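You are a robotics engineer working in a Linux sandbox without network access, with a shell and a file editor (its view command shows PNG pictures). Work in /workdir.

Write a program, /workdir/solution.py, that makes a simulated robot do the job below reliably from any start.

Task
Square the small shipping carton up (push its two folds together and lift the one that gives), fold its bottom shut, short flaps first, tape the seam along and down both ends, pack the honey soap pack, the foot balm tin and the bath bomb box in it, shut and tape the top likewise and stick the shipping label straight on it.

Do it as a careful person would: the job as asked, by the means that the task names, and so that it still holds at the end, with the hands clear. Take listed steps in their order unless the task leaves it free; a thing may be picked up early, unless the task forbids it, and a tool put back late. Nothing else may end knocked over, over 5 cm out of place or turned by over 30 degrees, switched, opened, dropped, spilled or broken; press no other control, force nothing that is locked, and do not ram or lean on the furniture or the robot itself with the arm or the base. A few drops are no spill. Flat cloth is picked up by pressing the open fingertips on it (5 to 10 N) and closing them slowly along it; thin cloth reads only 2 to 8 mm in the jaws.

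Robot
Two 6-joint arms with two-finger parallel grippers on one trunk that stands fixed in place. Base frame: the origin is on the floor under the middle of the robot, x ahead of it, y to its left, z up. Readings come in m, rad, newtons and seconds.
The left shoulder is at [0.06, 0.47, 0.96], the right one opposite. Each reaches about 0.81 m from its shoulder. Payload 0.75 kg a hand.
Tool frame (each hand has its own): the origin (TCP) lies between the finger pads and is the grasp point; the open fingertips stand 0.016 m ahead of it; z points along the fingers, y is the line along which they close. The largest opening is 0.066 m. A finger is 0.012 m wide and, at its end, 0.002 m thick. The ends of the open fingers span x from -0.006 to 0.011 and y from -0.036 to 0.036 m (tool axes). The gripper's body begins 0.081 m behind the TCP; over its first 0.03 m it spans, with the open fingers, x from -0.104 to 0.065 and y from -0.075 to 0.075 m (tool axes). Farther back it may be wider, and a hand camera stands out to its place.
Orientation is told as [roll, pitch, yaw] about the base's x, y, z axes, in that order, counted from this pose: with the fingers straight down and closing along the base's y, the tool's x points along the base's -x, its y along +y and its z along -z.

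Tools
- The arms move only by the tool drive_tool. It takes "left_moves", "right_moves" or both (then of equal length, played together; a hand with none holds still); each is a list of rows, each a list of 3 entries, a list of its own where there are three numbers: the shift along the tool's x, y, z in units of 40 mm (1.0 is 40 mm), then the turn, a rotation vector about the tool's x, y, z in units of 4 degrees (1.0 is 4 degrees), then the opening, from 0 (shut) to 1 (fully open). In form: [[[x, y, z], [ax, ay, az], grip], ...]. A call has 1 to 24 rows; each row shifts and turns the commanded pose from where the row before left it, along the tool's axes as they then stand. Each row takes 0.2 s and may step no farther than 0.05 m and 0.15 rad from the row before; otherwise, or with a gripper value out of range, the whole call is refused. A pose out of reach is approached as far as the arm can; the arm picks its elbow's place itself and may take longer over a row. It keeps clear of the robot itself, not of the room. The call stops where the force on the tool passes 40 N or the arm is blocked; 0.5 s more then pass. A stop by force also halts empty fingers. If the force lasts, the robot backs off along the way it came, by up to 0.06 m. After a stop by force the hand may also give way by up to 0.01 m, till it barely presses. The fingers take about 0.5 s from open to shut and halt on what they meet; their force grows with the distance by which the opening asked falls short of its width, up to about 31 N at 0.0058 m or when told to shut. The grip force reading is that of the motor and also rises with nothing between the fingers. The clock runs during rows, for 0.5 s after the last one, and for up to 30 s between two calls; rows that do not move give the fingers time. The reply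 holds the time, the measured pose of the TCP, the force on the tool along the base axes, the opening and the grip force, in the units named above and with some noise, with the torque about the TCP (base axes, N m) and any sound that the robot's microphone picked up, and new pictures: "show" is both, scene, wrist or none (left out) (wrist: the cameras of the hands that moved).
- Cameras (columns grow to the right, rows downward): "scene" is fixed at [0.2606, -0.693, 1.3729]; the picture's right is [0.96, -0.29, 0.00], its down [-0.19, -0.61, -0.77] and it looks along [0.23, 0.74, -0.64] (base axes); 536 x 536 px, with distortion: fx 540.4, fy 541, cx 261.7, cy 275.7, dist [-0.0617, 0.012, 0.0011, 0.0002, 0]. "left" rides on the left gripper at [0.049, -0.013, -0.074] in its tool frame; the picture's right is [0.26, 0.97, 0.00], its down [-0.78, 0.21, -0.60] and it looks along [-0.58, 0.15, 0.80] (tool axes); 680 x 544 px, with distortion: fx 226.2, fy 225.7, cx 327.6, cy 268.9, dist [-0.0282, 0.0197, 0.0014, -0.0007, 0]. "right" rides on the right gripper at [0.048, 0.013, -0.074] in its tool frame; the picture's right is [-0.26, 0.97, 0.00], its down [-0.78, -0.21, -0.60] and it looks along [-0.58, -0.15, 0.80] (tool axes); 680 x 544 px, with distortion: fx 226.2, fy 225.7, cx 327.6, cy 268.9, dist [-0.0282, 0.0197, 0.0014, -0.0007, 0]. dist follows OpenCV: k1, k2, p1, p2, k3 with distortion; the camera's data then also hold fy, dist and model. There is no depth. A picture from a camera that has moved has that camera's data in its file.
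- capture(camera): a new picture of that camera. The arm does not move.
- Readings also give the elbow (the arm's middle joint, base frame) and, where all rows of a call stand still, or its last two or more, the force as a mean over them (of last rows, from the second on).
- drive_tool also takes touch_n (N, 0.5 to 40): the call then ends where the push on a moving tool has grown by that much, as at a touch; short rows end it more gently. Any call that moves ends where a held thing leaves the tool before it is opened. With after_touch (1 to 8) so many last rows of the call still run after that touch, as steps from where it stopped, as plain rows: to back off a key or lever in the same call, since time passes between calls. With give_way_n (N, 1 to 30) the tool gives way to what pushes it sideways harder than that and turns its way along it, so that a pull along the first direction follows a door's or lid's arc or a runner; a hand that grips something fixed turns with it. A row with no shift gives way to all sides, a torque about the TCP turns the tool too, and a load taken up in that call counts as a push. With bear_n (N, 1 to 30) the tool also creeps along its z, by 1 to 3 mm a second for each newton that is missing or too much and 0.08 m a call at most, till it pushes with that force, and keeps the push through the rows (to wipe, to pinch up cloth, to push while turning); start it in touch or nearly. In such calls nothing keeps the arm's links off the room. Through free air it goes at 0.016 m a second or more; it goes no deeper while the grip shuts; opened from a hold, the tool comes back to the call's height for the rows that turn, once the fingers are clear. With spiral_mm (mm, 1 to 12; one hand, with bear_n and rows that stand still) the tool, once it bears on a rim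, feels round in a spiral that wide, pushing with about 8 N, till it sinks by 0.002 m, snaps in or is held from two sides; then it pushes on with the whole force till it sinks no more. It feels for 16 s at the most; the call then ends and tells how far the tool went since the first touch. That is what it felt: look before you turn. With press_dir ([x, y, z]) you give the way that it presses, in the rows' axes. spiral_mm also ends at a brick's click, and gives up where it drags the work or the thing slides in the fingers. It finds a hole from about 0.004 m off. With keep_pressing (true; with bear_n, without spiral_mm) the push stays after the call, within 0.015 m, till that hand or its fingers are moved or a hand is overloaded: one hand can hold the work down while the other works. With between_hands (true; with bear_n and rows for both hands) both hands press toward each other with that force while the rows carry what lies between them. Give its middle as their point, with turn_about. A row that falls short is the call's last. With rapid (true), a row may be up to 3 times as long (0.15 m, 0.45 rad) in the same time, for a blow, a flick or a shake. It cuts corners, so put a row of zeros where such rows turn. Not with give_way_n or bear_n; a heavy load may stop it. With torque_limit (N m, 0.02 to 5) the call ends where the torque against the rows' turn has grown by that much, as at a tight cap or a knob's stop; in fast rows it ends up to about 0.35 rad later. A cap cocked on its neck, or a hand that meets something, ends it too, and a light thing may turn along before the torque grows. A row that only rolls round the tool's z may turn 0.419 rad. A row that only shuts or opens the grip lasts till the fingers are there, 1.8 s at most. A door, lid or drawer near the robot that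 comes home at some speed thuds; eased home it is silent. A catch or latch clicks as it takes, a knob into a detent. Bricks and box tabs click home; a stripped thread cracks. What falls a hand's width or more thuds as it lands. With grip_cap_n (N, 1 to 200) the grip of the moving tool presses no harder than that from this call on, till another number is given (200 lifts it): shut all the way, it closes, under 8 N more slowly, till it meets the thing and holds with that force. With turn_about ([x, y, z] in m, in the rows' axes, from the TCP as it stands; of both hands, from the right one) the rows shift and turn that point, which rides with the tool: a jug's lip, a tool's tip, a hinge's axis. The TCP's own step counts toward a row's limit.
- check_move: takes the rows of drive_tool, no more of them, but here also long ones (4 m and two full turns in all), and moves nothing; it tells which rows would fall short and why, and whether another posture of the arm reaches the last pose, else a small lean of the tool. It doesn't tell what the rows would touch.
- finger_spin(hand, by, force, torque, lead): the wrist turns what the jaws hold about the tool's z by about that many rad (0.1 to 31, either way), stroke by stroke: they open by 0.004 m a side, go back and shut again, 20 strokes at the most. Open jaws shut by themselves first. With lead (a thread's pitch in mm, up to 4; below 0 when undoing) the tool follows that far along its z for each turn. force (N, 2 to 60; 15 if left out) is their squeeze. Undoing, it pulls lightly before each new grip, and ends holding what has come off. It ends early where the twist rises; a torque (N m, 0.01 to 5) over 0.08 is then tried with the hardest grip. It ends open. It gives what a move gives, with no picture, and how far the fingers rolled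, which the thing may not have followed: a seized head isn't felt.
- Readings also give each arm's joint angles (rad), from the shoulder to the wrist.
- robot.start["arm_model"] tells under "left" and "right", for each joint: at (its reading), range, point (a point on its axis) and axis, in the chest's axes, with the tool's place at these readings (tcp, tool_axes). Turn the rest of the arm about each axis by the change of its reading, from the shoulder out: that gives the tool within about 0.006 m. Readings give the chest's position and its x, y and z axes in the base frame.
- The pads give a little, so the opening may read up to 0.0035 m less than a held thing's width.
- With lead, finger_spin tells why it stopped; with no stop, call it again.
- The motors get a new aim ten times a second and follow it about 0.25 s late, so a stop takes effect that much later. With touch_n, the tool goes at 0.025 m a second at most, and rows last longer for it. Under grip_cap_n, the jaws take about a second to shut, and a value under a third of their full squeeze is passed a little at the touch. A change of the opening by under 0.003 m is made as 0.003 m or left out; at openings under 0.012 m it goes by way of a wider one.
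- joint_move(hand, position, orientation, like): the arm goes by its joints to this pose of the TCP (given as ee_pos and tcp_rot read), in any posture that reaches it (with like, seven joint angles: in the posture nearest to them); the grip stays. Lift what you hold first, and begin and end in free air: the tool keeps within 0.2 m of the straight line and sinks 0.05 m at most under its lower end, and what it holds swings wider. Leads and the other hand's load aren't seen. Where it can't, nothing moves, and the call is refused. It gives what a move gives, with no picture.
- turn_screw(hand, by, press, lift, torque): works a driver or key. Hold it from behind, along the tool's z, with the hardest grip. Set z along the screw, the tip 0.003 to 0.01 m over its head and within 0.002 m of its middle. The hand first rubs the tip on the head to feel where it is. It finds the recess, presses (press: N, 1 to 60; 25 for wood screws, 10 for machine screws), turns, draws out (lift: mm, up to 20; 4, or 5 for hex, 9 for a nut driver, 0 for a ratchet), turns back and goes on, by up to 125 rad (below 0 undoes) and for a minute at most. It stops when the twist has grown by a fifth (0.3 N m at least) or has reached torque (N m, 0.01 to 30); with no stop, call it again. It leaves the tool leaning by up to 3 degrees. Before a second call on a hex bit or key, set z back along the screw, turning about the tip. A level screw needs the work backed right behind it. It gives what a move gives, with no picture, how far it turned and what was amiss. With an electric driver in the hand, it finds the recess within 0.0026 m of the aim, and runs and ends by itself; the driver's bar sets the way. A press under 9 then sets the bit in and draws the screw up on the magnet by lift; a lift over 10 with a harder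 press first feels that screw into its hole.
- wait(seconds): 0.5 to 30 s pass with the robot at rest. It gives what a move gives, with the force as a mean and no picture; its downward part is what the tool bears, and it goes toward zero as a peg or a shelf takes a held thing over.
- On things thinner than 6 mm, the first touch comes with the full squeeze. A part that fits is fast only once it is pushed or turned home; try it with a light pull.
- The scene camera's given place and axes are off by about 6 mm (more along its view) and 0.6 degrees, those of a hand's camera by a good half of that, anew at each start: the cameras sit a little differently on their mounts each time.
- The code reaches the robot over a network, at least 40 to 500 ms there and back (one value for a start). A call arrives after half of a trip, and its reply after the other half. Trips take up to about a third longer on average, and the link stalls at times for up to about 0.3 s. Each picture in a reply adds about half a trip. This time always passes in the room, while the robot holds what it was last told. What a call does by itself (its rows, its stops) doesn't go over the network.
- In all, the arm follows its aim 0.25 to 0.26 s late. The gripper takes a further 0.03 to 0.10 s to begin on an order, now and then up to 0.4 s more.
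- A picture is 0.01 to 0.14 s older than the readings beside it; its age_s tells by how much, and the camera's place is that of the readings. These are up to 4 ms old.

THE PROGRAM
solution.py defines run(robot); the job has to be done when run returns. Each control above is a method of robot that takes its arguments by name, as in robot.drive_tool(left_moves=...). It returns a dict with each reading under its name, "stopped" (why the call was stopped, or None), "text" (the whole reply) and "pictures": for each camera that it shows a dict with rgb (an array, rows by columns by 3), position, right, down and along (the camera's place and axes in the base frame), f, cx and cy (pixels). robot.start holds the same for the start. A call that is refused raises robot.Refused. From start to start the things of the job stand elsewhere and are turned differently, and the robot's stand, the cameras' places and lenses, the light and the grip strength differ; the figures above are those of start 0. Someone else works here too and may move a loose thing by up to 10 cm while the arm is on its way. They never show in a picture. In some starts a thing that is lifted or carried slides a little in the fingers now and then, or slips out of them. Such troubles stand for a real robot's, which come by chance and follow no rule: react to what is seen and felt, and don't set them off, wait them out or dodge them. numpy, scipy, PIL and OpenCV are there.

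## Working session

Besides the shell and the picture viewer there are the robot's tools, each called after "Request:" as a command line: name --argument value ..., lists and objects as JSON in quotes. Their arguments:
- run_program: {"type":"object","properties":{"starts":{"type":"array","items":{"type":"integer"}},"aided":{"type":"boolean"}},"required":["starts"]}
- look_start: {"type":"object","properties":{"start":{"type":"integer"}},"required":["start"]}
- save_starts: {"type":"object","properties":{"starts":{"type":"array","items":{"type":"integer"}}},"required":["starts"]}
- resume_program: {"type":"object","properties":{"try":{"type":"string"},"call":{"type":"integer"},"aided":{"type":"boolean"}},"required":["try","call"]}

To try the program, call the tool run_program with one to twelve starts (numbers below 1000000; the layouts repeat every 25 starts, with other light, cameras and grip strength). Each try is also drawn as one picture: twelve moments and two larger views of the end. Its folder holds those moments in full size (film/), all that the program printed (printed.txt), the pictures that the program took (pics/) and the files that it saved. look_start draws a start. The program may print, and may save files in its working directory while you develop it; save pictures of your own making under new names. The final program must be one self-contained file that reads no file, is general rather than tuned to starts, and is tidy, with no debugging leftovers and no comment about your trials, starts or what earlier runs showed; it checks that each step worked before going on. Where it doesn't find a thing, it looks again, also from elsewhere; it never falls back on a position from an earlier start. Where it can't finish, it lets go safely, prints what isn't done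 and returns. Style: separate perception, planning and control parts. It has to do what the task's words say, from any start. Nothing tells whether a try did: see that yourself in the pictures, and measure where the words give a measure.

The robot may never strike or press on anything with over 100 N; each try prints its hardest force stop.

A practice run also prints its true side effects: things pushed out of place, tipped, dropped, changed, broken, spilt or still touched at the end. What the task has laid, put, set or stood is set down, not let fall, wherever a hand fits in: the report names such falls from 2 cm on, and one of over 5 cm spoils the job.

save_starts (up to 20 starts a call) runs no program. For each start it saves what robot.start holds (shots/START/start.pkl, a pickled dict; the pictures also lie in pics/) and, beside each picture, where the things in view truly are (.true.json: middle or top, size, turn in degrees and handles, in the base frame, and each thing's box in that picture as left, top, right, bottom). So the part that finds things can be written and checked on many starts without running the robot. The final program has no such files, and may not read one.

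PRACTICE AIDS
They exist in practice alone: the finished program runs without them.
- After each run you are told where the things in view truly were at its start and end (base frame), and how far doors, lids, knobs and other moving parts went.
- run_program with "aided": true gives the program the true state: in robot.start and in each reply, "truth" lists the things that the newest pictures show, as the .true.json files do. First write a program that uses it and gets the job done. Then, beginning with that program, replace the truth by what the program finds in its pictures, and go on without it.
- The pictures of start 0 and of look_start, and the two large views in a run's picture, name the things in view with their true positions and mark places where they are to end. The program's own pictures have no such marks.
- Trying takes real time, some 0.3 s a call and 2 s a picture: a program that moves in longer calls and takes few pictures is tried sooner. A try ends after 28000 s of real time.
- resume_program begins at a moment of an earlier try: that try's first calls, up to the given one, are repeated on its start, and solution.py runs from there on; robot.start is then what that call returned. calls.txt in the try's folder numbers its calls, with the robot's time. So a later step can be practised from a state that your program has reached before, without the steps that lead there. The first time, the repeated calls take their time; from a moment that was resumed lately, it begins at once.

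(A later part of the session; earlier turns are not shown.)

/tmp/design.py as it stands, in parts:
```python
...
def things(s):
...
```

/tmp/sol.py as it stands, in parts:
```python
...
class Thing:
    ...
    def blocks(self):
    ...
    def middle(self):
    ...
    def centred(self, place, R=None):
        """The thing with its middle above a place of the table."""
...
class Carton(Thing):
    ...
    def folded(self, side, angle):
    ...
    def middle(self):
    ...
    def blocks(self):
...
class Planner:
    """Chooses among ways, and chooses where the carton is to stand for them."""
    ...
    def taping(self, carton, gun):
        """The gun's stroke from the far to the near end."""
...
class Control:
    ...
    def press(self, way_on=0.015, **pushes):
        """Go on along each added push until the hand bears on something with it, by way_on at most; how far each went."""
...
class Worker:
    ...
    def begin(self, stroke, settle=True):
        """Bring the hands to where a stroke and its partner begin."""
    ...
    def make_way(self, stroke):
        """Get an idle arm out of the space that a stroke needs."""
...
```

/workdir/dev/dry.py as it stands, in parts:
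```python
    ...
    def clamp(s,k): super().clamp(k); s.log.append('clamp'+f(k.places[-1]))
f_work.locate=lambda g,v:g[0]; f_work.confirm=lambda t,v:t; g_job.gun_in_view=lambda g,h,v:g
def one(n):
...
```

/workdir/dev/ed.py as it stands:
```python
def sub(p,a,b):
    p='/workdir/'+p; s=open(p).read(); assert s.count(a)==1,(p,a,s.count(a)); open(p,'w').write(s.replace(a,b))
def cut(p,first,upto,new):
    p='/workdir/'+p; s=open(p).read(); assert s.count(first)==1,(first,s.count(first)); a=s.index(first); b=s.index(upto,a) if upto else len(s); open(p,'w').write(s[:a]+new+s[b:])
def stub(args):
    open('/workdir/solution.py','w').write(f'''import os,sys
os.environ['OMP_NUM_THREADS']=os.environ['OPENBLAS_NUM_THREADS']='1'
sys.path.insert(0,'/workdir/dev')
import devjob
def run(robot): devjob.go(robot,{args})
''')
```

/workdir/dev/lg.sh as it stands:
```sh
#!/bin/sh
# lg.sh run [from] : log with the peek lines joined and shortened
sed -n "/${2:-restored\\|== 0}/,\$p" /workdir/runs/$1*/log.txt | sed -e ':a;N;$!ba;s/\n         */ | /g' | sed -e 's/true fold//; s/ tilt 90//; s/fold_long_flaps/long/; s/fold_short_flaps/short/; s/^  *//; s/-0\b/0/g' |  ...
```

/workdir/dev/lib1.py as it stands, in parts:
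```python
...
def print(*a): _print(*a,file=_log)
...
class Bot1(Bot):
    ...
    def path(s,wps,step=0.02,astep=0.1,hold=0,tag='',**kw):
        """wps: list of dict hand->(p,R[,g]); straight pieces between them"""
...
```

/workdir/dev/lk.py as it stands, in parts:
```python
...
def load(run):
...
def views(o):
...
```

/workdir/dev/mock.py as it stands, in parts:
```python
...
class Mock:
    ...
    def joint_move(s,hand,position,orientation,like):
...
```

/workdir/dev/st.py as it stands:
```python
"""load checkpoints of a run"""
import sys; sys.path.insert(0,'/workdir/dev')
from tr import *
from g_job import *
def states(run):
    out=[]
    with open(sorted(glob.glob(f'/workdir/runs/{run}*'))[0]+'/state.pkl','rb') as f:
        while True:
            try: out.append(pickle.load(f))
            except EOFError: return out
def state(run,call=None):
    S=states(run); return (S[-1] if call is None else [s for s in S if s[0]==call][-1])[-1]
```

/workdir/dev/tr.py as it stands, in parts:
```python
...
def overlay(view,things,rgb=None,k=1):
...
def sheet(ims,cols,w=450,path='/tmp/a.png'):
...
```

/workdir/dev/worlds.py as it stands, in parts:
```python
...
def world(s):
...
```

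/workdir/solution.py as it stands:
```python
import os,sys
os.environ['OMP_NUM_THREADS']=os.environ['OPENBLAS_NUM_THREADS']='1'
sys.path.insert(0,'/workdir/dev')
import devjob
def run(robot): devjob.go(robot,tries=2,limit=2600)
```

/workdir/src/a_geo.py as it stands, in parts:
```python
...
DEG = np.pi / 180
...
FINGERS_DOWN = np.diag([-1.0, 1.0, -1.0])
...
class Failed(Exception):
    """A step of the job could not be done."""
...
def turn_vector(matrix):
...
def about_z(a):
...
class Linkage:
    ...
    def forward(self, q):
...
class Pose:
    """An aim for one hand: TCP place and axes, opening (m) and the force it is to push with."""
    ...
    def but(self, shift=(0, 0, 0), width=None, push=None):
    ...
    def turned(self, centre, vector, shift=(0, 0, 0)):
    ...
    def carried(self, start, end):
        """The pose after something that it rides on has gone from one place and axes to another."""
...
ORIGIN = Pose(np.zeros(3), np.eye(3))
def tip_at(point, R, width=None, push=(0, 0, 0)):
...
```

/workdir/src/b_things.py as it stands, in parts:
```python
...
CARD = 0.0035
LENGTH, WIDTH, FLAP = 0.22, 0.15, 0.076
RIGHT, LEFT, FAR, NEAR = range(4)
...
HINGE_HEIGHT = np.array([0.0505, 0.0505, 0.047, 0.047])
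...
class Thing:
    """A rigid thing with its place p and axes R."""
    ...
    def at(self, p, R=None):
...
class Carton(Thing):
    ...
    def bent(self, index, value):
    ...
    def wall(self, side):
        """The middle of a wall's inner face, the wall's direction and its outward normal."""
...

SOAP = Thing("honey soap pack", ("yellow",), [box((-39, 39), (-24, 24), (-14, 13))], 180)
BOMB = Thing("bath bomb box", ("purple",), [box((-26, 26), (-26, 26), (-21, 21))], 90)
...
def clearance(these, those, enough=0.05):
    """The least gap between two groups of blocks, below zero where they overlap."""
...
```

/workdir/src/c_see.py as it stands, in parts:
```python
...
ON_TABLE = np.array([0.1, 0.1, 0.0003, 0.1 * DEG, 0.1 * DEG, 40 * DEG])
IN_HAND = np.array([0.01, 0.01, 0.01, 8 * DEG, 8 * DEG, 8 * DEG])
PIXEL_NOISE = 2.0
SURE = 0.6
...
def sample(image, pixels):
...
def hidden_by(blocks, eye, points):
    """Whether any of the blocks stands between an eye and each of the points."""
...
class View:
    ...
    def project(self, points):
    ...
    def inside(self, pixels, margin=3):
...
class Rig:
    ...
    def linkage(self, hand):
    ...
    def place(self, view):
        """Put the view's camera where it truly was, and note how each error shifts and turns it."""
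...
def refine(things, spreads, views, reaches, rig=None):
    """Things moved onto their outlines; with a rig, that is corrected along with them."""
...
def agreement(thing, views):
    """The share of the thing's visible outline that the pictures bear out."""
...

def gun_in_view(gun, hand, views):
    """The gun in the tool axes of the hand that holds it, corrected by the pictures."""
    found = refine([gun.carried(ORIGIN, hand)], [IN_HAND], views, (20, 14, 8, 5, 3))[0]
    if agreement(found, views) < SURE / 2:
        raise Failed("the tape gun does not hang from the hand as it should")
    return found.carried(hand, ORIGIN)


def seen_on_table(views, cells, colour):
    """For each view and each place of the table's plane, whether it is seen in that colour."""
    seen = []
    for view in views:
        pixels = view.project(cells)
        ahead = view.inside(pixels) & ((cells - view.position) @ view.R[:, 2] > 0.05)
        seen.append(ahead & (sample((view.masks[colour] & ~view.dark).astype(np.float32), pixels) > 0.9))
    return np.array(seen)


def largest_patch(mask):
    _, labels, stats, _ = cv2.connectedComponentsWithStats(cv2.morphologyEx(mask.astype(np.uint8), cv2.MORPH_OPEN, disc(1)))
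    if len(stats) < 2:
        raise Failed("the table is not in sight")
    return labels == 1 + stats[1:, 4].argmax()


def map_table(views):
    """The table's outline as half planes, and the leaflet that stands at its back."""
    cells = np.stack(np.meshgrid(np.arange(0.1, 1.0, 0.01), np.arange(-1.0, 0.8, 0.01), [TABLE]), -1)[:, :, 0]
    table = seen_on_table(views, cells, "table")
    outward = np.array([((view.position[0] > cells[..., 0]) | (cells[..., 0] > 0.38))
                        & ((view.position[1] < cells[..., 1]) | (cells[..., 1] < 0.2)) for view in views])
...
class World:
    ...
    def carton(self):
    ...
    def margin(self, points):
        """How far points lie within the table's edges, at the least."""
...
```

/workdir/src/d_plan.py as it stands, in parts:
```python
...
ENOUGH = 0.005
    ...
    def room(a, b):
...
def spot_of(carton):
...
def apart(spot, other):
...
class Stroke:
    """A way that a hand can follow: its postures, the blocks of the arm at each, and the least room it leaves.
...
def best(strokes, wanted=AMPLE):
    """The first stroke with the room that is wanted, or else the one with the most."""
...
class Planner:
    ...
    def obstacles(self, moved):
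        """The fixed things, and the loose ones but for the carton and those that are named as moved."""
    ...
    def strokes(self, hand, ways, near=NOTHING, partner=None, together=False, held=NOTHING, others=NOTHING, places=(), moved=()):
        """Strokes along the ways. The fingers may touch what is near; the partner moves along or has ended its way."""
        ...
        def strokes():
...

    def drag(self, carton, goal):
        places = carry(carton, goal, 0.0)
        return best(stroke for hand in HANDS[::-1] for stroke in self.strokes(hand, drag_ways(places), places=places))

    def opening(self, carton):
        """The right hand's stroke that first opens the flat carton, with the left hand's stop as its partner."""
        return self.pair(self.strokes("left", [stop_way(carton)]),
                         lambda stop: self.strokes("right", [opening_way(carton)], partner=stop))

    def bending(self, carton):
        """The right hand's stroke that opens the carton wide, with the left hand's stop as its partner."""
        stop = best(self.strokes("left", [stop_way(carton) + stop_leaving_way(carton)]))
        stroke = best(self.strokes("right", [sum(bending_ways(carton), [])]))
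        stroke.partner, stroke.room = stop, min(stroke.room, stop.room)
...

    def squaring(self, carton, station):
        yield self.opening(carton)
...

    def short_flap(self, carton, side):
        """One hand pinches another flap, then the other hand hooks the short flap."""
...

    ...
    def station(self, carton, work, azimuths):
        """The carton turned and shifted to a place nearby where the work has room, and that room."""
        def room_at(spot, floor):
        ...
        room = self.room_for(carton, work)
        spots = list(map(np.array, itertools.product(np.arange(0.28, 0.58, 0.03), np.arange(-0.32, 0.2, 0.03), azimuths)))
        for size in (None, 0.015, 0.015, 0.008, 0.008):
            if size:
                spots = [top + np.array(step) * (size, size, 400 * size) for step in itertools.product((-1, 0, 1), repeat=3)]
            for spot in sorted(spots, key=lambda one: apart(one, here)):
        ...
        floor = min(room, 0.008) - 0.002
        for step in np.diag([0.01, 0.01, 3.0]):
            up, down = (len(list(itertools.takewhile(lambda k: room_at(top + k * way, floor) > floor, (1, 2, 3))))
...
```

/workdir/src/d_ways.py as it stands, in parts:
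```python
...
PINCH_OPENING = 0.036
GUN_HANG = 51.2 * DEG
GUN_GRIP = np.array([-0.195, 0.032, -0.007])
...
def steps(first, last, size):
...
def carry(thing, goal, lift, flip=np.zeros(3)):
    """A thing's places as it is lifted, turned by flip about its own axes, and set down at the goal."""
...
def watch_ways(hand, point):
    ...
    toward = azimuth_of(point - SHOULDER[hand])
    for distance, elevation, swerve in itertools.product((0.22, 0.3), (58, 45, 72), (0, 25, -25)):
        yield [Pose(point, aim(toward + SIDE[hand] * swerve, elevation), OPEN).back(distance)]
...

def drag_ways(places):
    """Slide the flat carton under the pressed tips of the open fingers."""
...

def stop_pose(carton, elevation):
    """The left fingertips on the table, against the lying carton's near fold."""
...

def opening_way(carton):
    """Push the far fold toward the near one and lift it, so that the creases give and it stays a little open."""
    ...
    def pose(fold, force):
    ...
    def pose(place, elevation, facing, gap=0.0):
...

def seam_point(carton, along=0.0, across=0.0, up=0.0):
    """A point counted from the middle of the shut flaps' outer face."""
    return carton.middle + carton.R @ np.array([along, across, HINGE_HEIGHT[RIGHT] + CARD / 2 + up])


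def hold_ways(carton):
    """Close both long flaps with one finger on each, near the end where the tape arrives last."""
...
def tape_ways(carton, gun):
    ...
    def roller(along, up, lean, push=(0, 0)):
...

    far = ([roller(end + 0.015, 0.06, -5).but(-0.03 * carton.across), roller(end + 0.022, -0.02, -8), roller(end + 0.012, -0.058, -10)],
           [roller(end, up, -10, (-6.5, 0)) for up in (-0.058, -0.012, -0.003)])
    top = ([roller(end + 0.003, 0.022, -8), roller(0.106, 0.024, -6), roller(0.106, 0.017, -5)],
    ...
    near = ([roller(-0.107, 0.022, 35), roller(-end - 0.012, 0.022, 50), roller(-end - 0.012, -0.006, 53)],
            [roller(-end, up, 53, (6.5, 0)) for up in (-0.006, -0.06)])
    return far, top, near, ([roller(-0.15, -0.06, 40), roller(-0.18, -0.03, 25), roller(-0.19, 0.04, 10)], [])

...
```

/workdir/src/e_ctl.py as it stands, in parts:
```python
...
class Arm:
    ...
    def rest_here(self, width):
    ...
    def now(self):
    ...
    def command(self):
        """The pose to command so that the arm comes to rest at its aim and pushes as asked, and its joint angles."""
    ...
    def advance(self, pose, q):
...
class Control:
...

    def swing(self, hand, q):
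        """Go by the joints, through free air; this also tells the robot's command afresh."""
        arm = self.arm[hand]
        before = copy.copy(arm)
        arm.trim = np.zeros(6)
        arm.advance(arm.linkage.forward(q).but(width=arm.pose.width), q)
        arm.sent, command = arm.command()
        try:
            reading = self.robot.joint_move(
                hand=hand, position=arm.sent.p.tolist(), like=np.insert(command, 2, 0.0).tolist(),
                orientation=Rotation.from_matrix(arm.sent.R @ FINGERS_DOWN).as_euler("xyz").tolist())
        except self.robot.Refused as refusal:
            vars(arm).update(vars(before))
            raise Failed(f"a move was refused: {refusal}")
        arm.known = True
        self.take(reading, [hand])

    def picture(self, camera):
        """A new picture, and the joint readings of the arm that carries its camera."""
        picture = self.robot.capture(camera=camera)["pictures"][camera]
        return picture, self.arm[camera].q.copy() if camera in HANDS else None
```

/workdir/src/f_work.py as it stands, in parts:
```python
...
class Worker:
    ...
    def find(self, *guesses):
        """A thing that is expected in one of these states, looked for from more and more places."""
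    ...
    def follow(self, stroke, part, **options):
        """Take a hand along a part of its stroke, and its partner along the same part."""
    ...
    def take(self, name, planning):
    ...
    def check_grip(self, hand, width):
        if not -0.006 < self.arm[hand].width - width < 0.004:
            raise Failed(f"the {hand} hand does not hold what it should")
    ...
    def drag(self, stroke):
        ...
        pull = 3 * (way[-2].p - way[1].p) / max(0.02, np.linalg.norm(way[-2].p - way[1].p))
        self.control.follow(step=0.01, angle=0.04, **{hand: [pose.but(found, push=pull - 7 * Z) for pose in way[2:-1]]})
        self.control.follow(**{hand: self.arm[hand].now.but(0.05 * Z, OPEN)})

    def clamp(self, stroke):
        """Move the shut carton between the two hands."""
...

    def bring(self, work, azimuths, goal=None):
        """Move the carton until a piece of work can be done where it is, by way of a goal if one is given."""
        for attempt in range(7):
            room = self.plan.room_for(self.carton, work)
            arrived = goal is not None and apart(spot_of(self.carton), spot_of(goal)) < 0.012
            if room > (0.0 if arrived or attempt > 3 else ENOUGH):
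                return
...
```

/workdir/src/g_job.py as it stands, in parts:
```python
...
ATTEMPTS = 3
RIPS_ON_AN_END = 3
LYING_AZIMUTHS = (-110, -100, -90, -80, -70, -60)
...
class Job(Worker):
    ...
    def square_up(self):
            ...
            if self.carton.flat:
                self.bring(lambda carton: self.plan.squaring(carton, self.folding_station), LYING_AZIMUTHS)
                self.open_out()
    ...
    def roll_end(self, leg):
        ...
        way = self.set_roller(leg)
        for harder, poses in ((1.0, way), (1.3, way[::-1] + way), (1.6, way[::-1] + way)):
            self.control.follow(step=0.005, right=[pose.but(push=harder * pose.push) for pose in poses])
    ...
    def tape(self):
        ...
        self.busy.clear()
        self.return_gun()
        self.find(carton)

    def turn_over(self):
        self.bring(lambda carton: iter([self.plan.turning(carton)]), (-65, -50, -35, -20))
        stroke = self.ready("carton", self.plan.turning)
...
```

View /tmp/a.png

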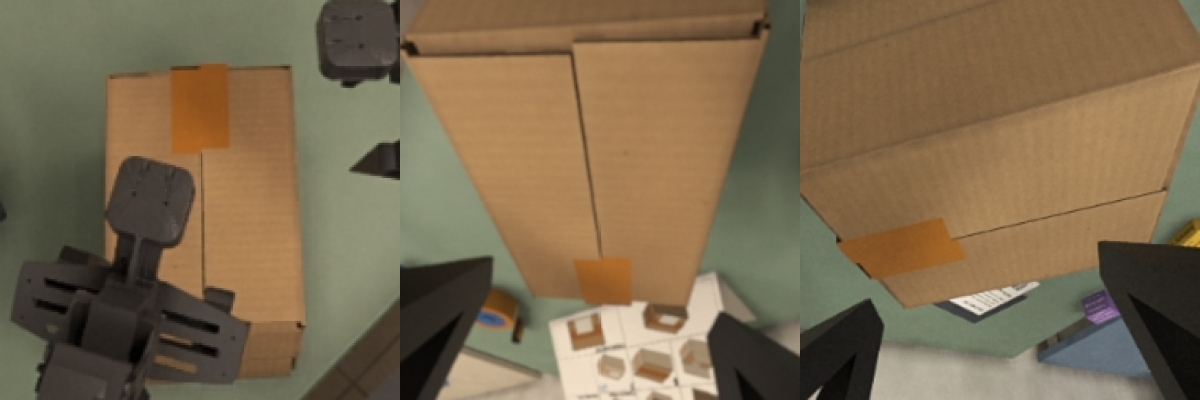

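```bash
cd /workdir && sh dev/lg.sh 070_start1 "== 6" 190 | grep -v "fetch_gun:\|let_go\|free_hands\|return_gun:\|confirm" | head -48
```

```text
== 6 tape the seam of the bottom #508 t760 cpu58
ready for fetch_gun #519 right room 12 
gun_in_view #533 t798 tape gun [580 -243 1103] -175 err[22 12 -15] yaw -169.0 tilt 83 agree 0.68 0s
ready for tape #543 left room 12 
tape:190 #544 L[376 -52 943] lag[1 3 -12] a1.4 w29.9 F[0 -1 8]
press [0 0 3] #546 L[376 -52 935] lag[1 2 0] a0.4 w29.9 F[-1 0 13]
locate #550 t818 carton [433 -99 865] az-39.9 [91 90 90 90 90] err[6 -1 -1]~1  90.8 [91 91 97 96] [1 ? 0 0] yaw -40.0 agree 0.87 1s
set_roller:167 #551 R[574 -239 1058] lag[1 -2 0] a0.7 w21.7 F[1 0 -3]
press [-20 16 0] #556 R[556 -224 1061] lag[-1 -1 -3] a2.2 w21.7 F[7 -3 -4]
roller in hand [165 21 121] | [6 -1 -2]~1  90.8 [91 91 97 96] [1 ? 0 0] yaw -40.0 tape gun [589 -227 994] 139 err[32 7 -10] yaw 125.0 tilt 91
roll_end:180 #558 R[551 -215 1121] lag[4 -10 -7] a2.1 w22.0 F[4 -1 -3]
heard rip #559 roller[93 9 -3]
roll_end:180 #560 R[538 -199 1119] lag[17 -26 -6] a3.4 w21.7 F[0 0 -5]
roll_end:180 #562 R[533 -193 1118] lag[22 -32 -5] a4.2 w21.7 F[-1 0 -6]
set_roller:167 #563 R[527 -202 1137] lag[0 1 0] a0.5 w21.7 F[4 1 -4]
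press [0 0 -14] #567 R[527 -202 1123] lag[0 1 0] a0.7 w21.7 F[1 -1 5]
roller in hand [158 22 117] | [6 -1 -1]~1  90.7 [91 91 106 106] [1 ? 0 0] yaw -40.0 tape gun [561 -208 1065] 140 err[35 6 -2] yaw 164.0 tilt 88
tape:196 #569 R[477 -161 1127] lag[-2 4 -2] a0.6 w21.7 F[3 0 5]
heard rip #570 roller[55 -1 13]
tape:198 #570 L[359 -33 1011] lag[-1 -1 -2] a0.3 w65.8 F[2 -4 1]
tape:201 #577 L[477 -36 921] lag[-4 -4 -7] a0.8 w45.2 F[-1 2 6]
press [0 0 -1] #579 L[477 -36 913] lag[-3 -4 0] a0.7 w45.8 F[0 1 12]
tape:204 #580 R[410 -103 1129] lag[-4 3 -4] a0.5 w21.7 F[1 0 4]
tape:204 #581 R[366 -66 1128] lag[-4 3 -4] a0.4 w21.7 F[0 -3 5]
tape:204 #582 R[322 -31 1123] lag[0 0 1] a0.5 w21.7 F[-1 -2 0]
set_roller:167 #583 R[203 69 1040] lag[0 0 0] a1.0 w21.7 F[-1 0 -4]
press [17 -14 0] #588 R[219 55 1044] lag[0 1 -4] a1.8 w22.0 F[-6 6 -4]
roller in hand [151 27 113] | [8 -2 -1]~2  91.7 [54 91 98 98] [1 ? 0 0] yaw -41.0 tape gun [273 33 1038] -40 err[22 17 14] yaw -42.0 tilt 86
roll_end:180 #590 R[220 55 989] lag[-1 1 -3] a1.6 w22.0 F[-4 2 -1]
roll_end:180 #591 R[233 51 990] lag[-14 5 -4] a2.7 w23.2 F[-4 3 -1]
roll_end:180 #592 R[235 50 991] lag[-16 6 -5] a1.9 w23.8 F[-6 5 0]
tape:206 #593 R[265 16 1147] lag[1 1 -1] a0.4 w22.0 F[1 1 -6]
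tape:207 #594 L[485 -24 954] lag[2 -1 0] a0.2 w44.7 F[0 0 -1]
locate #611 t944 carton [448 -129 865] az-32.0 [89 90 90 90 90] err[7 0 -1]~1  88.7 [54 54 97 95] [1 0 0 0] yaw -32.0 agree 0.82 0s
== 7 turn the carton over #611 t944 cpu62
ready for turn_over #631 right room 12 to [448 -130 795] -102
clamp:228 #632 R[506 -237 842] lag[2 -3 0] a0.5 w66.1 F[9 -10 -2] L[390 -19 843] lag[-1 0 -1] a0.2 w66.1 F[-8 12 2]
clamp:229 #635 R[483 -246 830] lag[2 -3 -1] a1.1 w66.1 F[1 -12 2] L[410 -11 830] lag[1 1 -1] a0.3 w66.1 F[-4 14 4]
clamp:230 #636 R[502 -287 868] lag[-1 0 1] a0.5 w65.8 F[0 0 -2] L[396 26 866] lag[0 1 2] a0.6 w65.8 F[1 -2 -2]
locate #646 t1004 None  6s
expected carton [448 -130 793] az-102.2 [90 2 2 1 0] err[-62 19 -26]~112  87.4 [? 0 95 95] [? 0 ? ?] yaw -100.0 tilt 0
locate #653 t1019 None  7s
expected carton [448 -130 793] az-102.2 [90 2 2 1 0] err[-62 19 -26]~112  87.4 [? 0 95 95] [? 52 ? ?] yaw -100.0 tilt 0
locate #661 t1041 None  10s
expected carton [448 -130 793] az-102.2 [90 2 2 1 0] err[-56 55 -26]~87  ? [? 53 95 95] [? 52 ? ?] yaw -100.0 tilt 0
locate #669 t1064 None  16s
expected carton [448 -130 793] az-102.2 [90 2 2 1 0] err[-62 19 -26]~112  87.4 [? 0 95 95] [? 52 ? ?] yaw -100.0 tilt 0
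locate #680 t1099 None  20s
```

```bash
cd /workdir && export OMP_NUM_THREADS=1 && cat > /tmp/k4.py <<'EOF'
import sys; sys.path.insert(0,'/workdir/dev')
from st import *
from mock import Mock
import e_ctl
def job(run,call):
    j=Job(Mock(0)); vars(j).update(state(run,call)); j.control.arm=j.arm; j.control.robot.control=j.control; j.plan=Planner(j.world); return j
def show(j):
    real=j.control.swing
    def swing(hand,q):
        a=j.arm[hand]; P=np.array([a.linkage.forward(x).p for x in np.linspace(a.aim,q,9)])
        print(hand,(a.aim/DEG).round(),'->',(q/DEG).round(),P[0].round(2),P[-1].round(2),'stray %.2f'%np.linalg.norm(P-np.linspace(P[0],P[-1],9),axis=1).max(),'sink %.2f'%(P[[0,-1],2].min()-P[:,2].min())); real(hand,q)
    j.control.swing=swing
for run,call in (('070_start0',504),('070_start4',592),('070_start5',516)):
    j=job(run,call); show(j); j.ready=lambda n,p:p(j.world.things[n]); j.check_grip=lambda *a:0; j.fetch_gun(); print(run)
    k=j.plan.taping(j.carton.folded(range(4),90),j.held['right']); j.make_way(k); j.begin(k)
j=job('070_start9',449); show(j); j.look=lambda *a:sys.exit()
j.stand_up()
EOF
python3 /tmp/k4.py 2>&1 | tail -20
```

```text
070_start4
left [53. 17. 75. -4. 58. -2.] -> [  5. -25. 110.   0.  85. -60.] [0.39 0.03 1.05] [0.33 0.44 1.09] stray 0.07 sink 0.00
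right [-19.  21.  68.   2.  90. 153.] -> [ 15.  20.  47.  34.  72. -36.] [ 0.5  -0.62  1.02] [ 0.57 -0.23  1.21] stray 0.05 sink 0.00
right [ 15.  20.  47.  34.  72. -36.] -> [ 19.  27.  43.  32.  67. -35.] [ 0.57 -0.23  1.21] [ 0.6  -0.19  1.17] stray 0.00 sink 0.00
   mock: command out of reach right [ 0.275 -0.077  1.163]
   mock: command out of reach right [ 0.276 -0.076  1.175]
   mock: command out of reach right [ 0.277 -0.075  1.187]
   mock: command out of reach right [ 0.278 -0.074  1.199]
   mock: command out of reach right [ 0.279 -0.073  1.211]
   mock: command out of reach right [ 0.279 -0.073  1.223]
   mock: command out of reach right [ 0.28  -0.072  1.235]
   mock: command out of reach right [ 0.281 -0.071  1.247]
   mock: command out of reach right [ 0.282 -0.07   1.259]
   mock: command out of reach right [ 0.283 -0.07   1.271]
070_start5
left [61. 17. 74. -1. 58.  0.] -> [  5. -25. 110.   0.  85. -60.] [ 0.33 -0.01  1.05] [0.32 0.45 1.09] stray 0.09 sink 0.00
right [-25.   5.  91.  -5.  84. 156.] -> [ 13.  -5.  81.  28.  64. -34.] [ 0.4  -0.65  1.02] [ 0.48 -0.29  1.21] stray 0.05 sink 0.00
right [ 13.  -5.  81.  28.  64. -34.] -> [ 18.   1.  82.  27.  56. -34.] [ 0.48 -0.29  1.21] [ 0.51 -0.25  1.18] stray 0.00 sink 0.00
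right [ 53.   1. 105.   3.  43.   2.] -> [ 89.   1. 114. -42.  72. 119.] [ 0.33 -0.1   1.01] [ 0.2  -0.13  0.99] stray 0.03 sink 0.02
right [ 89.   1. 114. -42.  72. 119.] -> [ 82.  18. 123. -57.  51. 139.] [ 0.2  -0.13  0.99] [ 0.24 -0.13  0.84] stray 0.01 sink 0.00
```

```bash
cd /workdir && export OMP_NUM_THREADS=1 && cat > /tmp/k5.py <<'EOF'
import sys; sys.path.insert(0,'/workdir/dev')
from lk import *
ims=[]
for run in ('070_start1','070_start5'):
    L=load(run); o=[o for o in L if o['name']=='gun_in_view'][0]; g0,hand=o['args']; g=o['result'].carried(ORIGIN,hand)
    t=o['truth']['blue tape gun']; print(run,{k:v for k,v in t.items() if k not in('box','name')})
    print(' true centre in hand',((np.array(t['centre'])-hand.p)@hand.R*1e3).round(),'prior',((g0.p+g0.R@[-.1415,.0505,0])*1e3).round(),'fit',((o['result'].p+o['result'].R@[-.1415,.0505,0])*1e3).round(),(turn_vector(o['result'].R@g0.R.T)/DEG).round())
    for v in views(o):
        im=overlay(v,[g],v.rgb); u=v.project(g.blocks().mean((0,1))).astype(int); r=min(340,int(0.2*v.focal[0]/np.linalg.norm(v.position-g.blocks().mean((0,1)))))
        im=cv2.copyMakeBorder(im,600,600,600,600,cv2.BORDER_CONSTANT); ims.append(im[u[1]+600-r:u[1]+600+r,u[0]+600-r:u[0]+600+r])
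sheet(ims,3,400)
EOF
python3 /tmp/k5.py
```

```text
070_start1 {'centre': [0.558, -0.255, 1.118], 'size': [0.307, 0.125, 0.058], 'yaw': -169.0, 'tilt': 83, 'foot_top_z': [0.956, 1.28], 'handles': [[0.56, -0.241, 1.212]]}
 true centre in hand [ 53. -11.  21.] prior [ 54. -19.  30.] fit [ 49. -21.  48.] [2. 8. 4.]
070_start5 {'centre': [0.51, -0.264, 1.112], 'size': [0.307, 0.125, 0.058], 'yaw': 82.0, 'tilt': 98, 'foot_top_z': [0.95, 1.274], 'handles': [[0.495, -0.269, 1.206]]}
 true centre in hand [ 50. -16.  31.] prior [ 54. -19.  30.] fit [ 52. -18.  29.] [ 5. -7.  6.]
```

View /tmp/a.png

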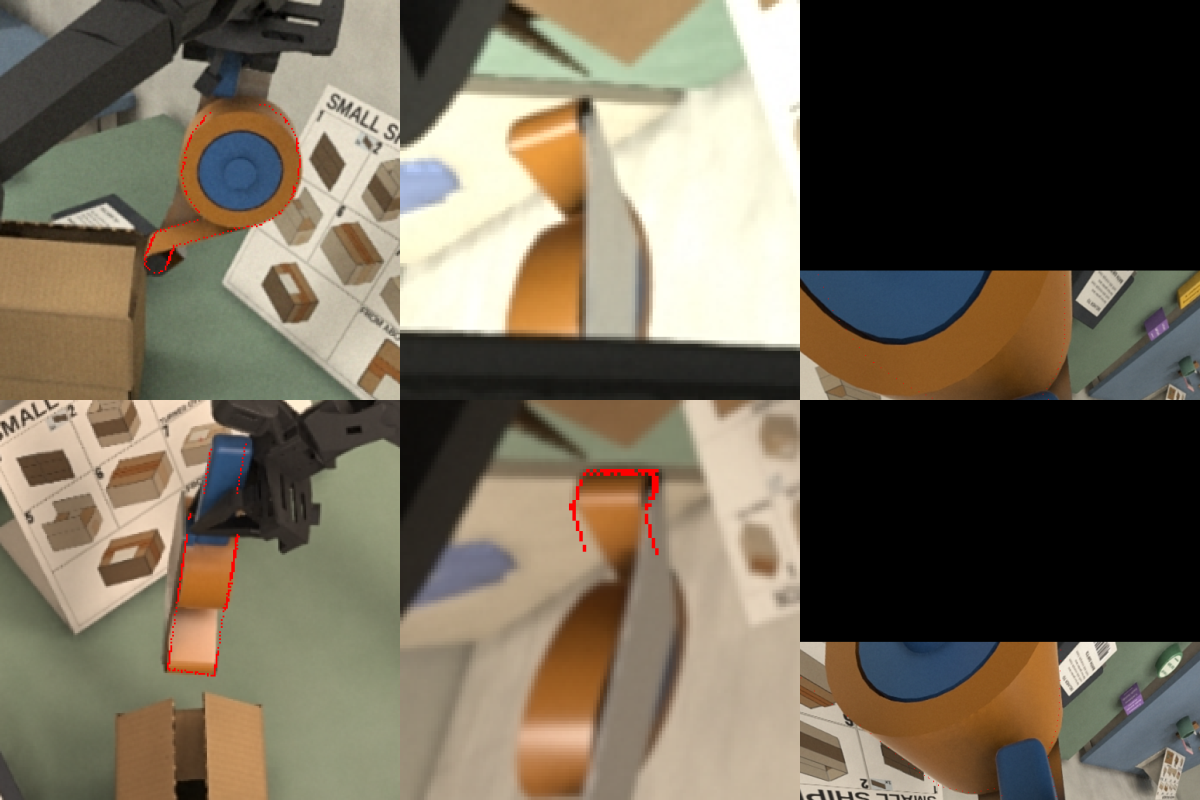

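```bash
cd /workdir && export OMP_NUM_THREADS=1
cat > /tmp/e.py <<'EOF'
from ed import *
cut('src/e_ctl.py','    def swing(self, hand, q):','    def picture','''    def swing(self, hand, q):
        """Go by the joints, through free air; this also tells the robot's command afresh. If it refuses, go by rows."""
        arm = self.arm[hand]
        before = copy.copy(arm)
        arm.trim = np.zeros(6)
        arm.advance(arm.linkage.forward(q).but(width=arm.pose.width), q)
        arm.sent, command = arm.command()
        try:
            reading = self.robot.joint_move(
                hand=hand, position=arm.sent.p.tolist(), like=np.insert(command, 2, 0.0).tolist(),
                orientation=Rotation.from_matrix(arm.sent.R @ FINGERS_DOWN).as_euler("xyz").tolist())
        except self.robot.Refused:
            vars(arm).update(vars(before))
            self.glide(hand, q)
        else:
            arm.known = True
            self.take(reading, [hand])

    def glide(self, hand, q):
        arm = self.arm[hand]
        postures = np.linspace(arm.aim, q, 2 + int(np.abs(q - arm.aim).max() / 0.07))[1:]
        self.follow(step=0.03, hold=2, **{hand: [arm.linkage.forward(one).but(width=arm.pose.width) for one in postures]})
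        if np.abs(arm.q - q).max() > 0.3:
            arm.rest_here(arm.pose.width)
            raise Failed(f"the {hand} arm has taken another posture than planned")

''')
sub('src/f_work.py','if not -0.006 < self.arm[hand].width - width < 0.004:','if abs(self.arm[hand].width - width) > 0.007:')
sub('src/d_ways.py','''itertools.product((0.22, 0.3), (58, 45, 72), (0, 25, -25)):''','''itertools.product((0.22, 0.3, 0.38), (58, 45, 72, 30), (0, 25, -25)):''')
sub('src/c_see.py','IN_HAND = np.array([0.01, 0.01, 0.01, 8 * DEG, 8 * DEG, 8 * DEG])','IN_HAND = np.array([0.003, 0.003, 0.003, 2 * DEG, 2 * DEG, 2 * DEG])')
cut('src/c_see.py','def gun_in_view','def seen_on_table','''def gun_in_view(gun, hand, views):
    """The gun in the tool axes of the hand that holds it, shifted and turned about the grip as the pictures show."""
    found = refine([Thing(gun.name, gun.colours, gun.blocks()).at(hand.p, hand.R)], [IN_HAND], views, (20, 14, 8, 5, 3))[0]
    if agreement(found, views) < SURE / 2:
        raise Failed("the tape gun does not hang from the hand as it should")
    return gun.carried(ORIGIN, found).carried(hand, ORIGIN)


def bare_share(carton, points, normal, views):
    """The share of these points on a face of the carton that are seen, but nowhere seen to bear tape."""
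    seen, taped = np.zeros((2, len(points)), bool)
    for view in views:
        pixels, rays = view.project(points), view.position - points
        others = np.concatenate([space for name, space in view.known.items() if name != carton.name])
        open_to_view = (view.inside(pixels) & (rays @ view.R[:, 2] < 0) & (rays @ normal > 0.3 * np.linalg.norm(rays, axis=1))
                        & ~hidden_by(others, view.position, points) & (sample(view.hidden, pixels[None])[0] < 0.5))
        seen |= open_to_view
        taped |= open_to_view & (sample(view.masks["tape"].astype(np.float32), pixels[None])[0] > 0.5)
    return (seen & ~taped).mean()


def untaped(carton, views):
    """The greatest share that is seen to be bare, of the seam's two lips and of the tape's place on each end wall."""
    seam, end = carton.R[:, 0], LENGTH / 2 + CARD
    top = [seam_point(carton, along, across) for along in np.linspace(-0.1, 0.1, 21) for across in (-0.006, 0.006)]
    walls = [([seam_point(carton, side * end, 0, -down) for down in np.linspace(0.012, 0.032, 6)], side * seam) for side in (1, -1)]
    return max(bare_share(carton, np.array(points), normal, views) for points, normal in [(top, Z)] + walls)


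''')
cut('src/d_ways.py','def seam_point','def hold_ways','')
sub('src/b_things.py','''SOAP = Thing(''','''def seam_point(carton, along=0.0, across=0.0, up=0.0):
    """A point counted from the middle of the shut flaps' outer face."""
    return carton.middle + carton.R @ np.array([along, across, HINGE_HEIGHT[RIGHT] + CARD / 2 + up])


SOAP = Thing(''')
sub('src/g_job.py','RIPS_ON_AN_END = 3','RIPS_ON_AN_END = 2')
sub('src/g_job.py','((1.0, way), (1.3, way[::-1] + way), (1.6, way[::-1] + way))','((1.0, way), (1.3, way[::-1] + way))')
sub('src/d_ways.py','roller(end + 0.012, -0.058, -10)]','roller(end + 0.012, -0.063, -10)]')
sub('src/d_ways.py','''[roller(end, up, -10, (-6.5, 0)) for up in (-0.058, -0.012, -0.003)])''','''[roller(end, up, -10, (-force, 0)) for up, force in ((-0.063, 6.5), (-0.012, 6.5), (-0.003, 4))])''')
sub('src/d_ways.py','for up in (-0.006, -0.06)])','for up in (-0.006, -0.065)])')
sub('src/d_ways.py','[roller(-0.15, -0.06, 40)','[roller(-0.15, -0.065, 40)')
sub('src/g_job.py','''        self.return_gun()
        self.find(carton)
''','''        self.return_gun()
        if untaped(self.find(carton), self.views) > 0.35:
            self.find(carton, carton.folded([RIGHT, LEFT], 53))
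            raise Failed("the tape does not lie on the seam")
''')
# the flat carton only slides
sub('src/g_job.py','self.bring(lambda carton: self.plan.squaring(carton, self.folding_station), LYING_AZIMUTHS)','self.bring(self.plan.squaring)')
cut('src/d_plan.py','    def squaring(self','    def short_flap(','''    def squaring(self, carton):
        yield self.opening(carton)
        yield self.bending(carton.bent(0, 20))
        slid = carton.at(carton.p - 0.03 * carton.R[:, 0])
        yield Stroke(clearance(slid.bent(0, 135).blocks(), self.obstacles(())))

''')
sub('src/d_plan.py','''        """The carton turned and shifted to a place nearby where the work has room, and that room."""''','''        """The carton at a place nearby where the work has room, and that room. Without azimuths it is not turned."""''')
sub('src/d_plan.py','''        spots = list(map(np.array, itertools.product(np.arange(0.28, 0.58, 0.03), np.arange(-0.32, 0.2, 0.03), azimuths)))
''','''        grid = np.arange(0.28, 0.58, 0.03), np.arange(-0.32, 0.2, 0.03), azimuths or here[2:]
        spots, ways = list(map(np.array, itertools.product(*grid))), np.diag([1, 1, 350])[:3 if azimuths else 2]
''')
sub('src/d_plan.py','''spots = [top + np.array(step) * (size, size, 400 * size) for step in itertools.product((-1, 0, 1), repeat=3)]''','''spots = [top + step @ ways for step in itertools.product((-size, 0, size), repeat=len(ways))]''')
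sub('src/d_plan.py','for step in np.diag([0.01, 0.01, 3.0]):','for step in 0.01 * ways:')
sub('src/f_work.py','def bring(self, work, azimuths, goal=None):','def bring(self, work, azimuths=(), goal=None):')
sub('src/f_work.py','''            arrived = goal is not None and apart(''','''            if goal is not None and not azimuths:
                goal = None
            arrived = goal is not None and apart(''')
sub('dev/dry.py','g_job.gun_in_view=lambda g,h,v:g','g_job.gun_in_view=lambda g,h,v:g; g_job.untaped=lambda c,v:0')
EOF
PYTHONPATH=dev python3 /tmp/e.py && cat > /tmp/k6.py <<'EOF'
import sys; sys.path.insert(0,'/workdir/dev')
from lk import *
import c_see
real=c_see.bare_share
def b(*a): r=real(*a); print('%.2f'%r,end=' '); return r
c_see.bare_share=b
for run,call in (('068_start2',743),('070_start1',611),('070_start5',583)):
    o=at(load(run),call); print(run,untaped(o['result'],views(o)))
for run in ('068_start2','070_start1','070_start5'):
    for o in load(run):
        if o['name']=='gun_in_view':
            g0,hand=o['args']; g=gun_in_view(g0,hand,views(o)).carried(ORIGIN,hand); print(run,((g.p+g.R@[-.1415,.0505,0]-o['truth']['blue tape gun']['centre'])*1e3).round())
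EOF
python3 /tmp/k6.py; (time python3 dev/dry.py Q) 2>&1 | cut -c1-230
```

```text
0.00 0.00 0.00 068_start2 0.0
1.00 0.00 1.00 070_start1 1.0
0.69 0.00 1.00 070_start5 1.0
068_start2 [-0. -3. -9.]
070_start1 [10.  2. -8.]
070_start5 [ 1. -3. -1.]
070_start5 [ 3. -1. -6.]
1 OK cpu 18 sim 1318 S(41,-2,-65) P(40,3,-47) 
0 OK cpu 21 sim 1265 S(46,-2,-58) P(43,5,-63) 
2 OK cpu 13 sim 1297 S(42,-2,-45) P(38,2,-60) 
3 FAIL stick the label on: the carton cannot be brought into reach bring:249<label:252 carton(41,3,-28) cpu 15 sim 1181 S(41,-2,-65) P(41,4,-45) 
5 OK cpu 12 sim 1340 S(39,-2,-50) P(37,1,-45) 
6 FAIL square the carton up: the carton cannot be brought into reach bring:249<square_up:24 carton(42,-32,-65) cpu 4 sim 83 S(42,-2,-45) P(38,2,-60) 
4 OK cpu 38 sim 1429 S(43,-6,-83) P(40,8,-90) 
7 OK cpu 15 sim 1337 S(42,-2,-45) P(38,2,-60) 
9 FAIL square the carton up: the carton cannot be brought into reach bring:249<square_up:24 carton(48,-23,-112) cpu 2 sim 83 S(46,-2,-58) P(43,5,-63) 
10 FAIL square the carton up: the carton cannot be brought into reach bring:249<square_up:24 carton(37,-28,-77) cpu 5 sim 112 S(36,-5,-45) P(34,-2,-48) 
11 FAIL square the carton up: the carton cannot be brought into reach bring:249<square_up:24 carton(34,-21,-69) cpu 3 sim 98 S(39,-2,-50) P(37,1,-45) 
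8 OK cpu 15 sim 1277 S(44,-3,-48) P(42,5,-60) 
12 OK cpu 12 sim 1290 S(44,-3,-48) P(42,5,-60) 
14 FAIL stand it up: the work is out of reach make_way:128<ready:137<bring:245<stand_up:68 carton(30,-17,-91) cpu 19 sim 184 S(39,-2,-50) P(37,1,-45) 
13 OK cpu 30 sim 1254 S(42,-2,-45) P(38,2,-60) 
15 OK cpu 9 sim 1265 S(44,-3,-48) P(42,5,-60) 
16 FAIL square the carton up: the work is out of reach make_way:128<ready:137<bring:245<square_up:24 carton(40,-25,-75) cpu 10 sim 110 S(41,-2,-65) P(41,4,-45) 
18 FAIL square the carton up: the carton cannot be brought into reach bring:249<square_up:24 carton(52,-30,-23) cpu 3 sim 85 S(40,-5,-65) P(37,2,-73) 
17 FAIL pack the goods: the work is out of reach make_way:128<ready:137<take:153<move_good:172<move_good:13<park:192<pack:245 carton(37,2,-45) cpu 11 sim 704 S(40,-2,-50) P(37,2,-45) 
19 OK cpu 14 sim 1362 S(38,-2,-50) P(36,1,-47) 
20 OK cpu 13 sim 1291 S(47,-2,-67) P(45,7,-60) 
22 FAIL square the carton up: the carton cannot be brought into reach bring:249<square_up:24 carton(38,-32,-73) cpu 3 sim 86 S(36,-5,-55) P(32,-1,-60) 
23 FAIL square the carton up: the work is out of reach make_way:128<ready:137<bring:245<square_up:24 carton(29,-34,-90) cpu 7 sim 102 S(34,1,-35) P(33,2,-50) 
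21 OK cpu 18 sim 1327 S(46,-1,-87) P(49,11,-30) 
24 OK cpu 13 sim 1310 S(47,-2,-67) P(45,7,-60) 

real	2m45.180s
user	5m20.051s
sys	0m0.342s
```

```bash
cd /workdir && export OMP_NUM_THREADS=1
cat > /tmp/e.py <<'EOF'
from ed import *
sub('src/g_job.py','self.bring(self.plan.squaring)','self.bring(lambda carton: self.plan.squaring(carton, self.folding_station), LYING_AZIMUTHS)')
sub('src/d_plan.py','def squaring(self, carton):','def squaring(self, carton, station):')
sub('src/d_plan.py','''self.obstacles(())))

    def short_flap(''','''self.obstacles(())))
        yield self.standing_up(slid.bent(0, 90), station)
        yield self.standing_up(carton.bent(0, 90), station)

    def short_flap(''')
sub('src/d_plan.py','''        """The carton at a place nearby where the work has room, and that room. Without azimuths it is not turned."""''','''        """The carton turned and shifted to a place nearby where the work has room, and that room."""''')
sub('src/d_plan.py','''        grid = np.arange(0.28, 0.58, 0.03), np.arange(-0.32, 0.2, 0.03), azimuths or here[2:]
        spots, ways = list(map(np.array, itertools.product(*grid))), np.diag([1, 1, 350])[:3 if azimuths else 2]
''','''        spots = list(map(np.array, itertools.product(np.arange(0.28, 0.58, 0.03), np.arange(-0.32, 0.2, 0.03), azimuths)))
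''')
sub('src/d_plan.py','''spots = [top + step @ ways for step in itertools.product((-size, 0, size), repeat=len(ways))]''','''spots = [top + np.array(step) * (size, size, 400 * size) for step in itertools.product((-1, 0, 1), repeat=3)]''')
sub('src/d_plan.py','for step in 0.01 * ways:','for step in np.diag([0.01, 0.01, 3.0]):')
sub('src/f_work.py','def bring(self, work, azimuths=(), goal=None):','def bring(self, work, azimuths, goal=None):')
sub('src/f_work.py','''            if goal is not None and not azimuths:
                goal = None
''','')
cut('src/d_ways.py','def drag_ways','def stop_pose','''def drag_ways(places, pin):
    """Slide the flat carton under the shut fingertips, pressed on a point that is counted from its middle."""
    points = [np.append((place.middle + place.R @ pin)[:2], TABLE + 2 * CARD + 0.002) for place in places]
    for yaw in (0, 90, -90, 180):
        way = [tip_at(point, aim(yaw, 90), 0.0) for point in points]
        yield [way[0].but(0.05 * Z)] + way + [way[-1].but(0.05 * Z)]


def trailing_places(carton, pin, yaw):
    """The flat carton's places as it swings round behind a point that is dragged sideways."""
    pivot = carton.middle - carton.R @ pin * FRICTION_RADIUS ** 2 / (pin @ pin)
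    return [carton.carried(Pose(pivot, np.eye(3)), Pose(pivot, about_z(a * DEG))) for a in steps(0, yaw, 6)]


''')
sub('src/d_ways.py','GUN_HANG = ','FRICTION_RADIUS = 0.15\nGUN_HANG = ')
cut('src/d_plan.py','    def drag(self, carton, goal):','    def opening','''    def drag(self, carton, goal):
        """The stroke that turns the flat carton toward a goal by one of its corners, or else shifts it there."""
        yaw = np.clip(goal.azimuth - carton.azimuth, -30, 30)
        corners = [np.array([x, 0, z]) for x in (0.165, -0.165) for z in (0.105, -0.105, 0.0)] if abs(yaw) > 2.5 else []
        turns = sorted(((trailing_places(carton, pin, share * yaw), pin) for pin in corners for share in (1, 0.5)),
                       key=lambda one: apart(spot_of(one[0][-1]) * (1, 1, 3), spot_of(goal) * (1, 1, 3)))
        shifts = [(carry(carton, carton.centred(carton.middle + share * (goal.middle - carton.middle)), 0.0), along * X)
                  for share in (1, 0.5) for along in (0.0, 0.05, -0.05)]
        return best((stroke for places, pin in turns + shifts for hand in HANDS[::-1]
                     if min(self.world.margin(np.array([place.middle + place.R @ pin, place.middle])) for place in places) > 0.015
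                     for stroke in self.strokes(hand, drag_ways(places, pin), places=places)), ENOUGH)

''')
cut('src/f_work.py','        self.control.follow(step=0.01, angle=0.04,','    def clamp','''        self.control.follow(step=0.01, **{hand: [pose.but(found, push=pull - 7 * Z) for pose in way[2:-1]]})
        self.control.follow(**{hand: self.arm[hand].now.but(0.05 * Z, 0.0)})

''')
sub('src/f_work.py','for attempt in range(7):','for attempt in range(9):')
sub('src/f_work.py','attempt > 3 else','attempt > 4 else')
EOF
PYTHONPATH=dev python3 /tmp/e.py && (time python3 dev/dry.py 6 9 10 11 14 16 18 22 23 0) 2>&1 | cut -c1-330 | sed 's/ | | |.*//'
```

```text
6 FAIL square the carton up: the carton cannot be brought into reach bring:247<square_up:24 carton(42,-32,-65) cpu 19 sim 83 S(42,-2,-45) P(38,2,-60) | ho(49,22) ba(37,25) fo(37,-3) |
9 OK cpu 32 sim 1359 S(46,-2,-58) P(43,5,-63) | ho(49,40) ba(59,40) fo(39,40) | drag(46,-24,-101) drag(44,-24,-90) drag(39,-14,-90) |18s lug(46,-2,-58) | | lug(48,-8,-41) | | clamp(48,-8,-111) | lug(44,-6,-70) lug(46,-4,-28) two(46,-4,-28) lug(43,5,-63) ho(46,4) fo(38,7) ba(44,9) | | lug(46,-3,-36) | | clamp(46,-15,-16) | |
11 OK cpu 13 sim 1280 S(39,-2,-50) P(37,1,-45) | ho(49,42) ba(59,42) fo(49,32) | drag(37,-22,-88) | lug(39,-2,-50) | | lug(39,-4,-33) | | clamp(39,-4,-103) | lug(39,5,-44) two(39,5,-44) ho(35,5) fo(43,5) ba(39,1) | | lug(37,-3,-38) | | clamp(38,-6,-30) | |
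10 OK cpu 32 sim 1372 S(36,-5,-45) P(34,-2,-46) | ba(49,32) ho(59,32) fo(37,5) fo(39,32) | drag(30,-28,-103) drag(32,-28,-103) | lug(36,-5,-45) | | lug(36,-6,-34) | | clamp(33,-9,-50) clamp(33,-9,-120) | lug(34,-8,-29) two(34,-8,-29) lug(34,-2,-46) ho(34,-6) fo(34,3) ba(29,-2) | | lug(37,-7,-34) | | clamp(38,-15,-30) | |
14 FAIL turn the carton over: the work is out of reach make_way:128<ready:137<bring:243<turn_over:215 carton(41,-2,-33) cpu 18 sim 579 S(39,-2,-50) P(37,1,-45) | ho(49,35) ba(59,35) fo(37,5) | drag(32,-26,-100) drag(32,-30,-100) | lug(39,-2,-50) | | lug(41,-2,-33) | |
16 FAIL square the carton up: the work is out of reach make_way:128<ready:137<bring:243<square_up:24 carton(40,-25,-75) cpu 22 sim 110 S(41,-2,-65) P(41,4,-45) | ho(49,37) fo(39,37) ba(37,5) ba(49,27) |
18 OK cpu 33 sim 1420 S(40,-5,-65) P(37,2,-75) | ho(49,30) ba(62,30) fo(37,30) | drag(47,-32,-53) drag(41,-30,-83) drag(37,-30,-100) drag(38,-4,-100) | lug(39,6,-130) | lug(39,7,-85) | lug(42,-11,-42) | | clamp(40,-15,-62) clamp(40,-15,-132) | lug(40,-11,-42) two(40,-11,-42) lug(37,2,-75) ho(35,-2) fo(33,4) ba(39,6) | | lug(40,-
22 OK cpu 35 sim 1315 S(36,-5,-55) P(32,-1,-60) | ho(49,30) fo(62,30) ba(37,30) | drag(36,-31,-87) drag(35,-23,-87) |16s lug(29,-13,-87) | | lug(35,-15,-49) | | clamp(34,-15,-119) | lug(38,-8,-42) two(38,-8,-42) lug(32,-1,-60) ho(28,0) fo(31,-5) ba(36,-2) | | lug(37,-9,-42) | | clamp(38,-18,-30) | |
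23 FAIL square the carton up: the work is out of reach make_way:128<ready:137<bring:243<square_up:24 carton(29,-34,-90) cpu 36 sim 102 S(34,1,-35) P(33,2,-50) | fo(49,42) ho(57,37) ba(44,50) |
0 OK cpu 32 sim 1260 S(46,-2,-58) P(43,5,-63) | ba(49,42) ho(44,35) fo(39,45) | drag(47,-14,-102) | lug(46,-2,-58) | | lug(48,-8,-41) | | clamp(48,-8,-111) | lug(47,-9,-30) two(47,-9,-30) lug(43,5,-63) ho(46,4) fo(38,7) ba(44,9) | | lug(46,-1,-33)

real	2m20.387s
user	4m30.704s
sys	0m0.245s
```

```bash
cd /workdir
PYTHONPATH=dev python3 -c "
from ed import *
stub(\"tries=1,limit=1200,trace=['label']\")"
```

```text
(no output)
```

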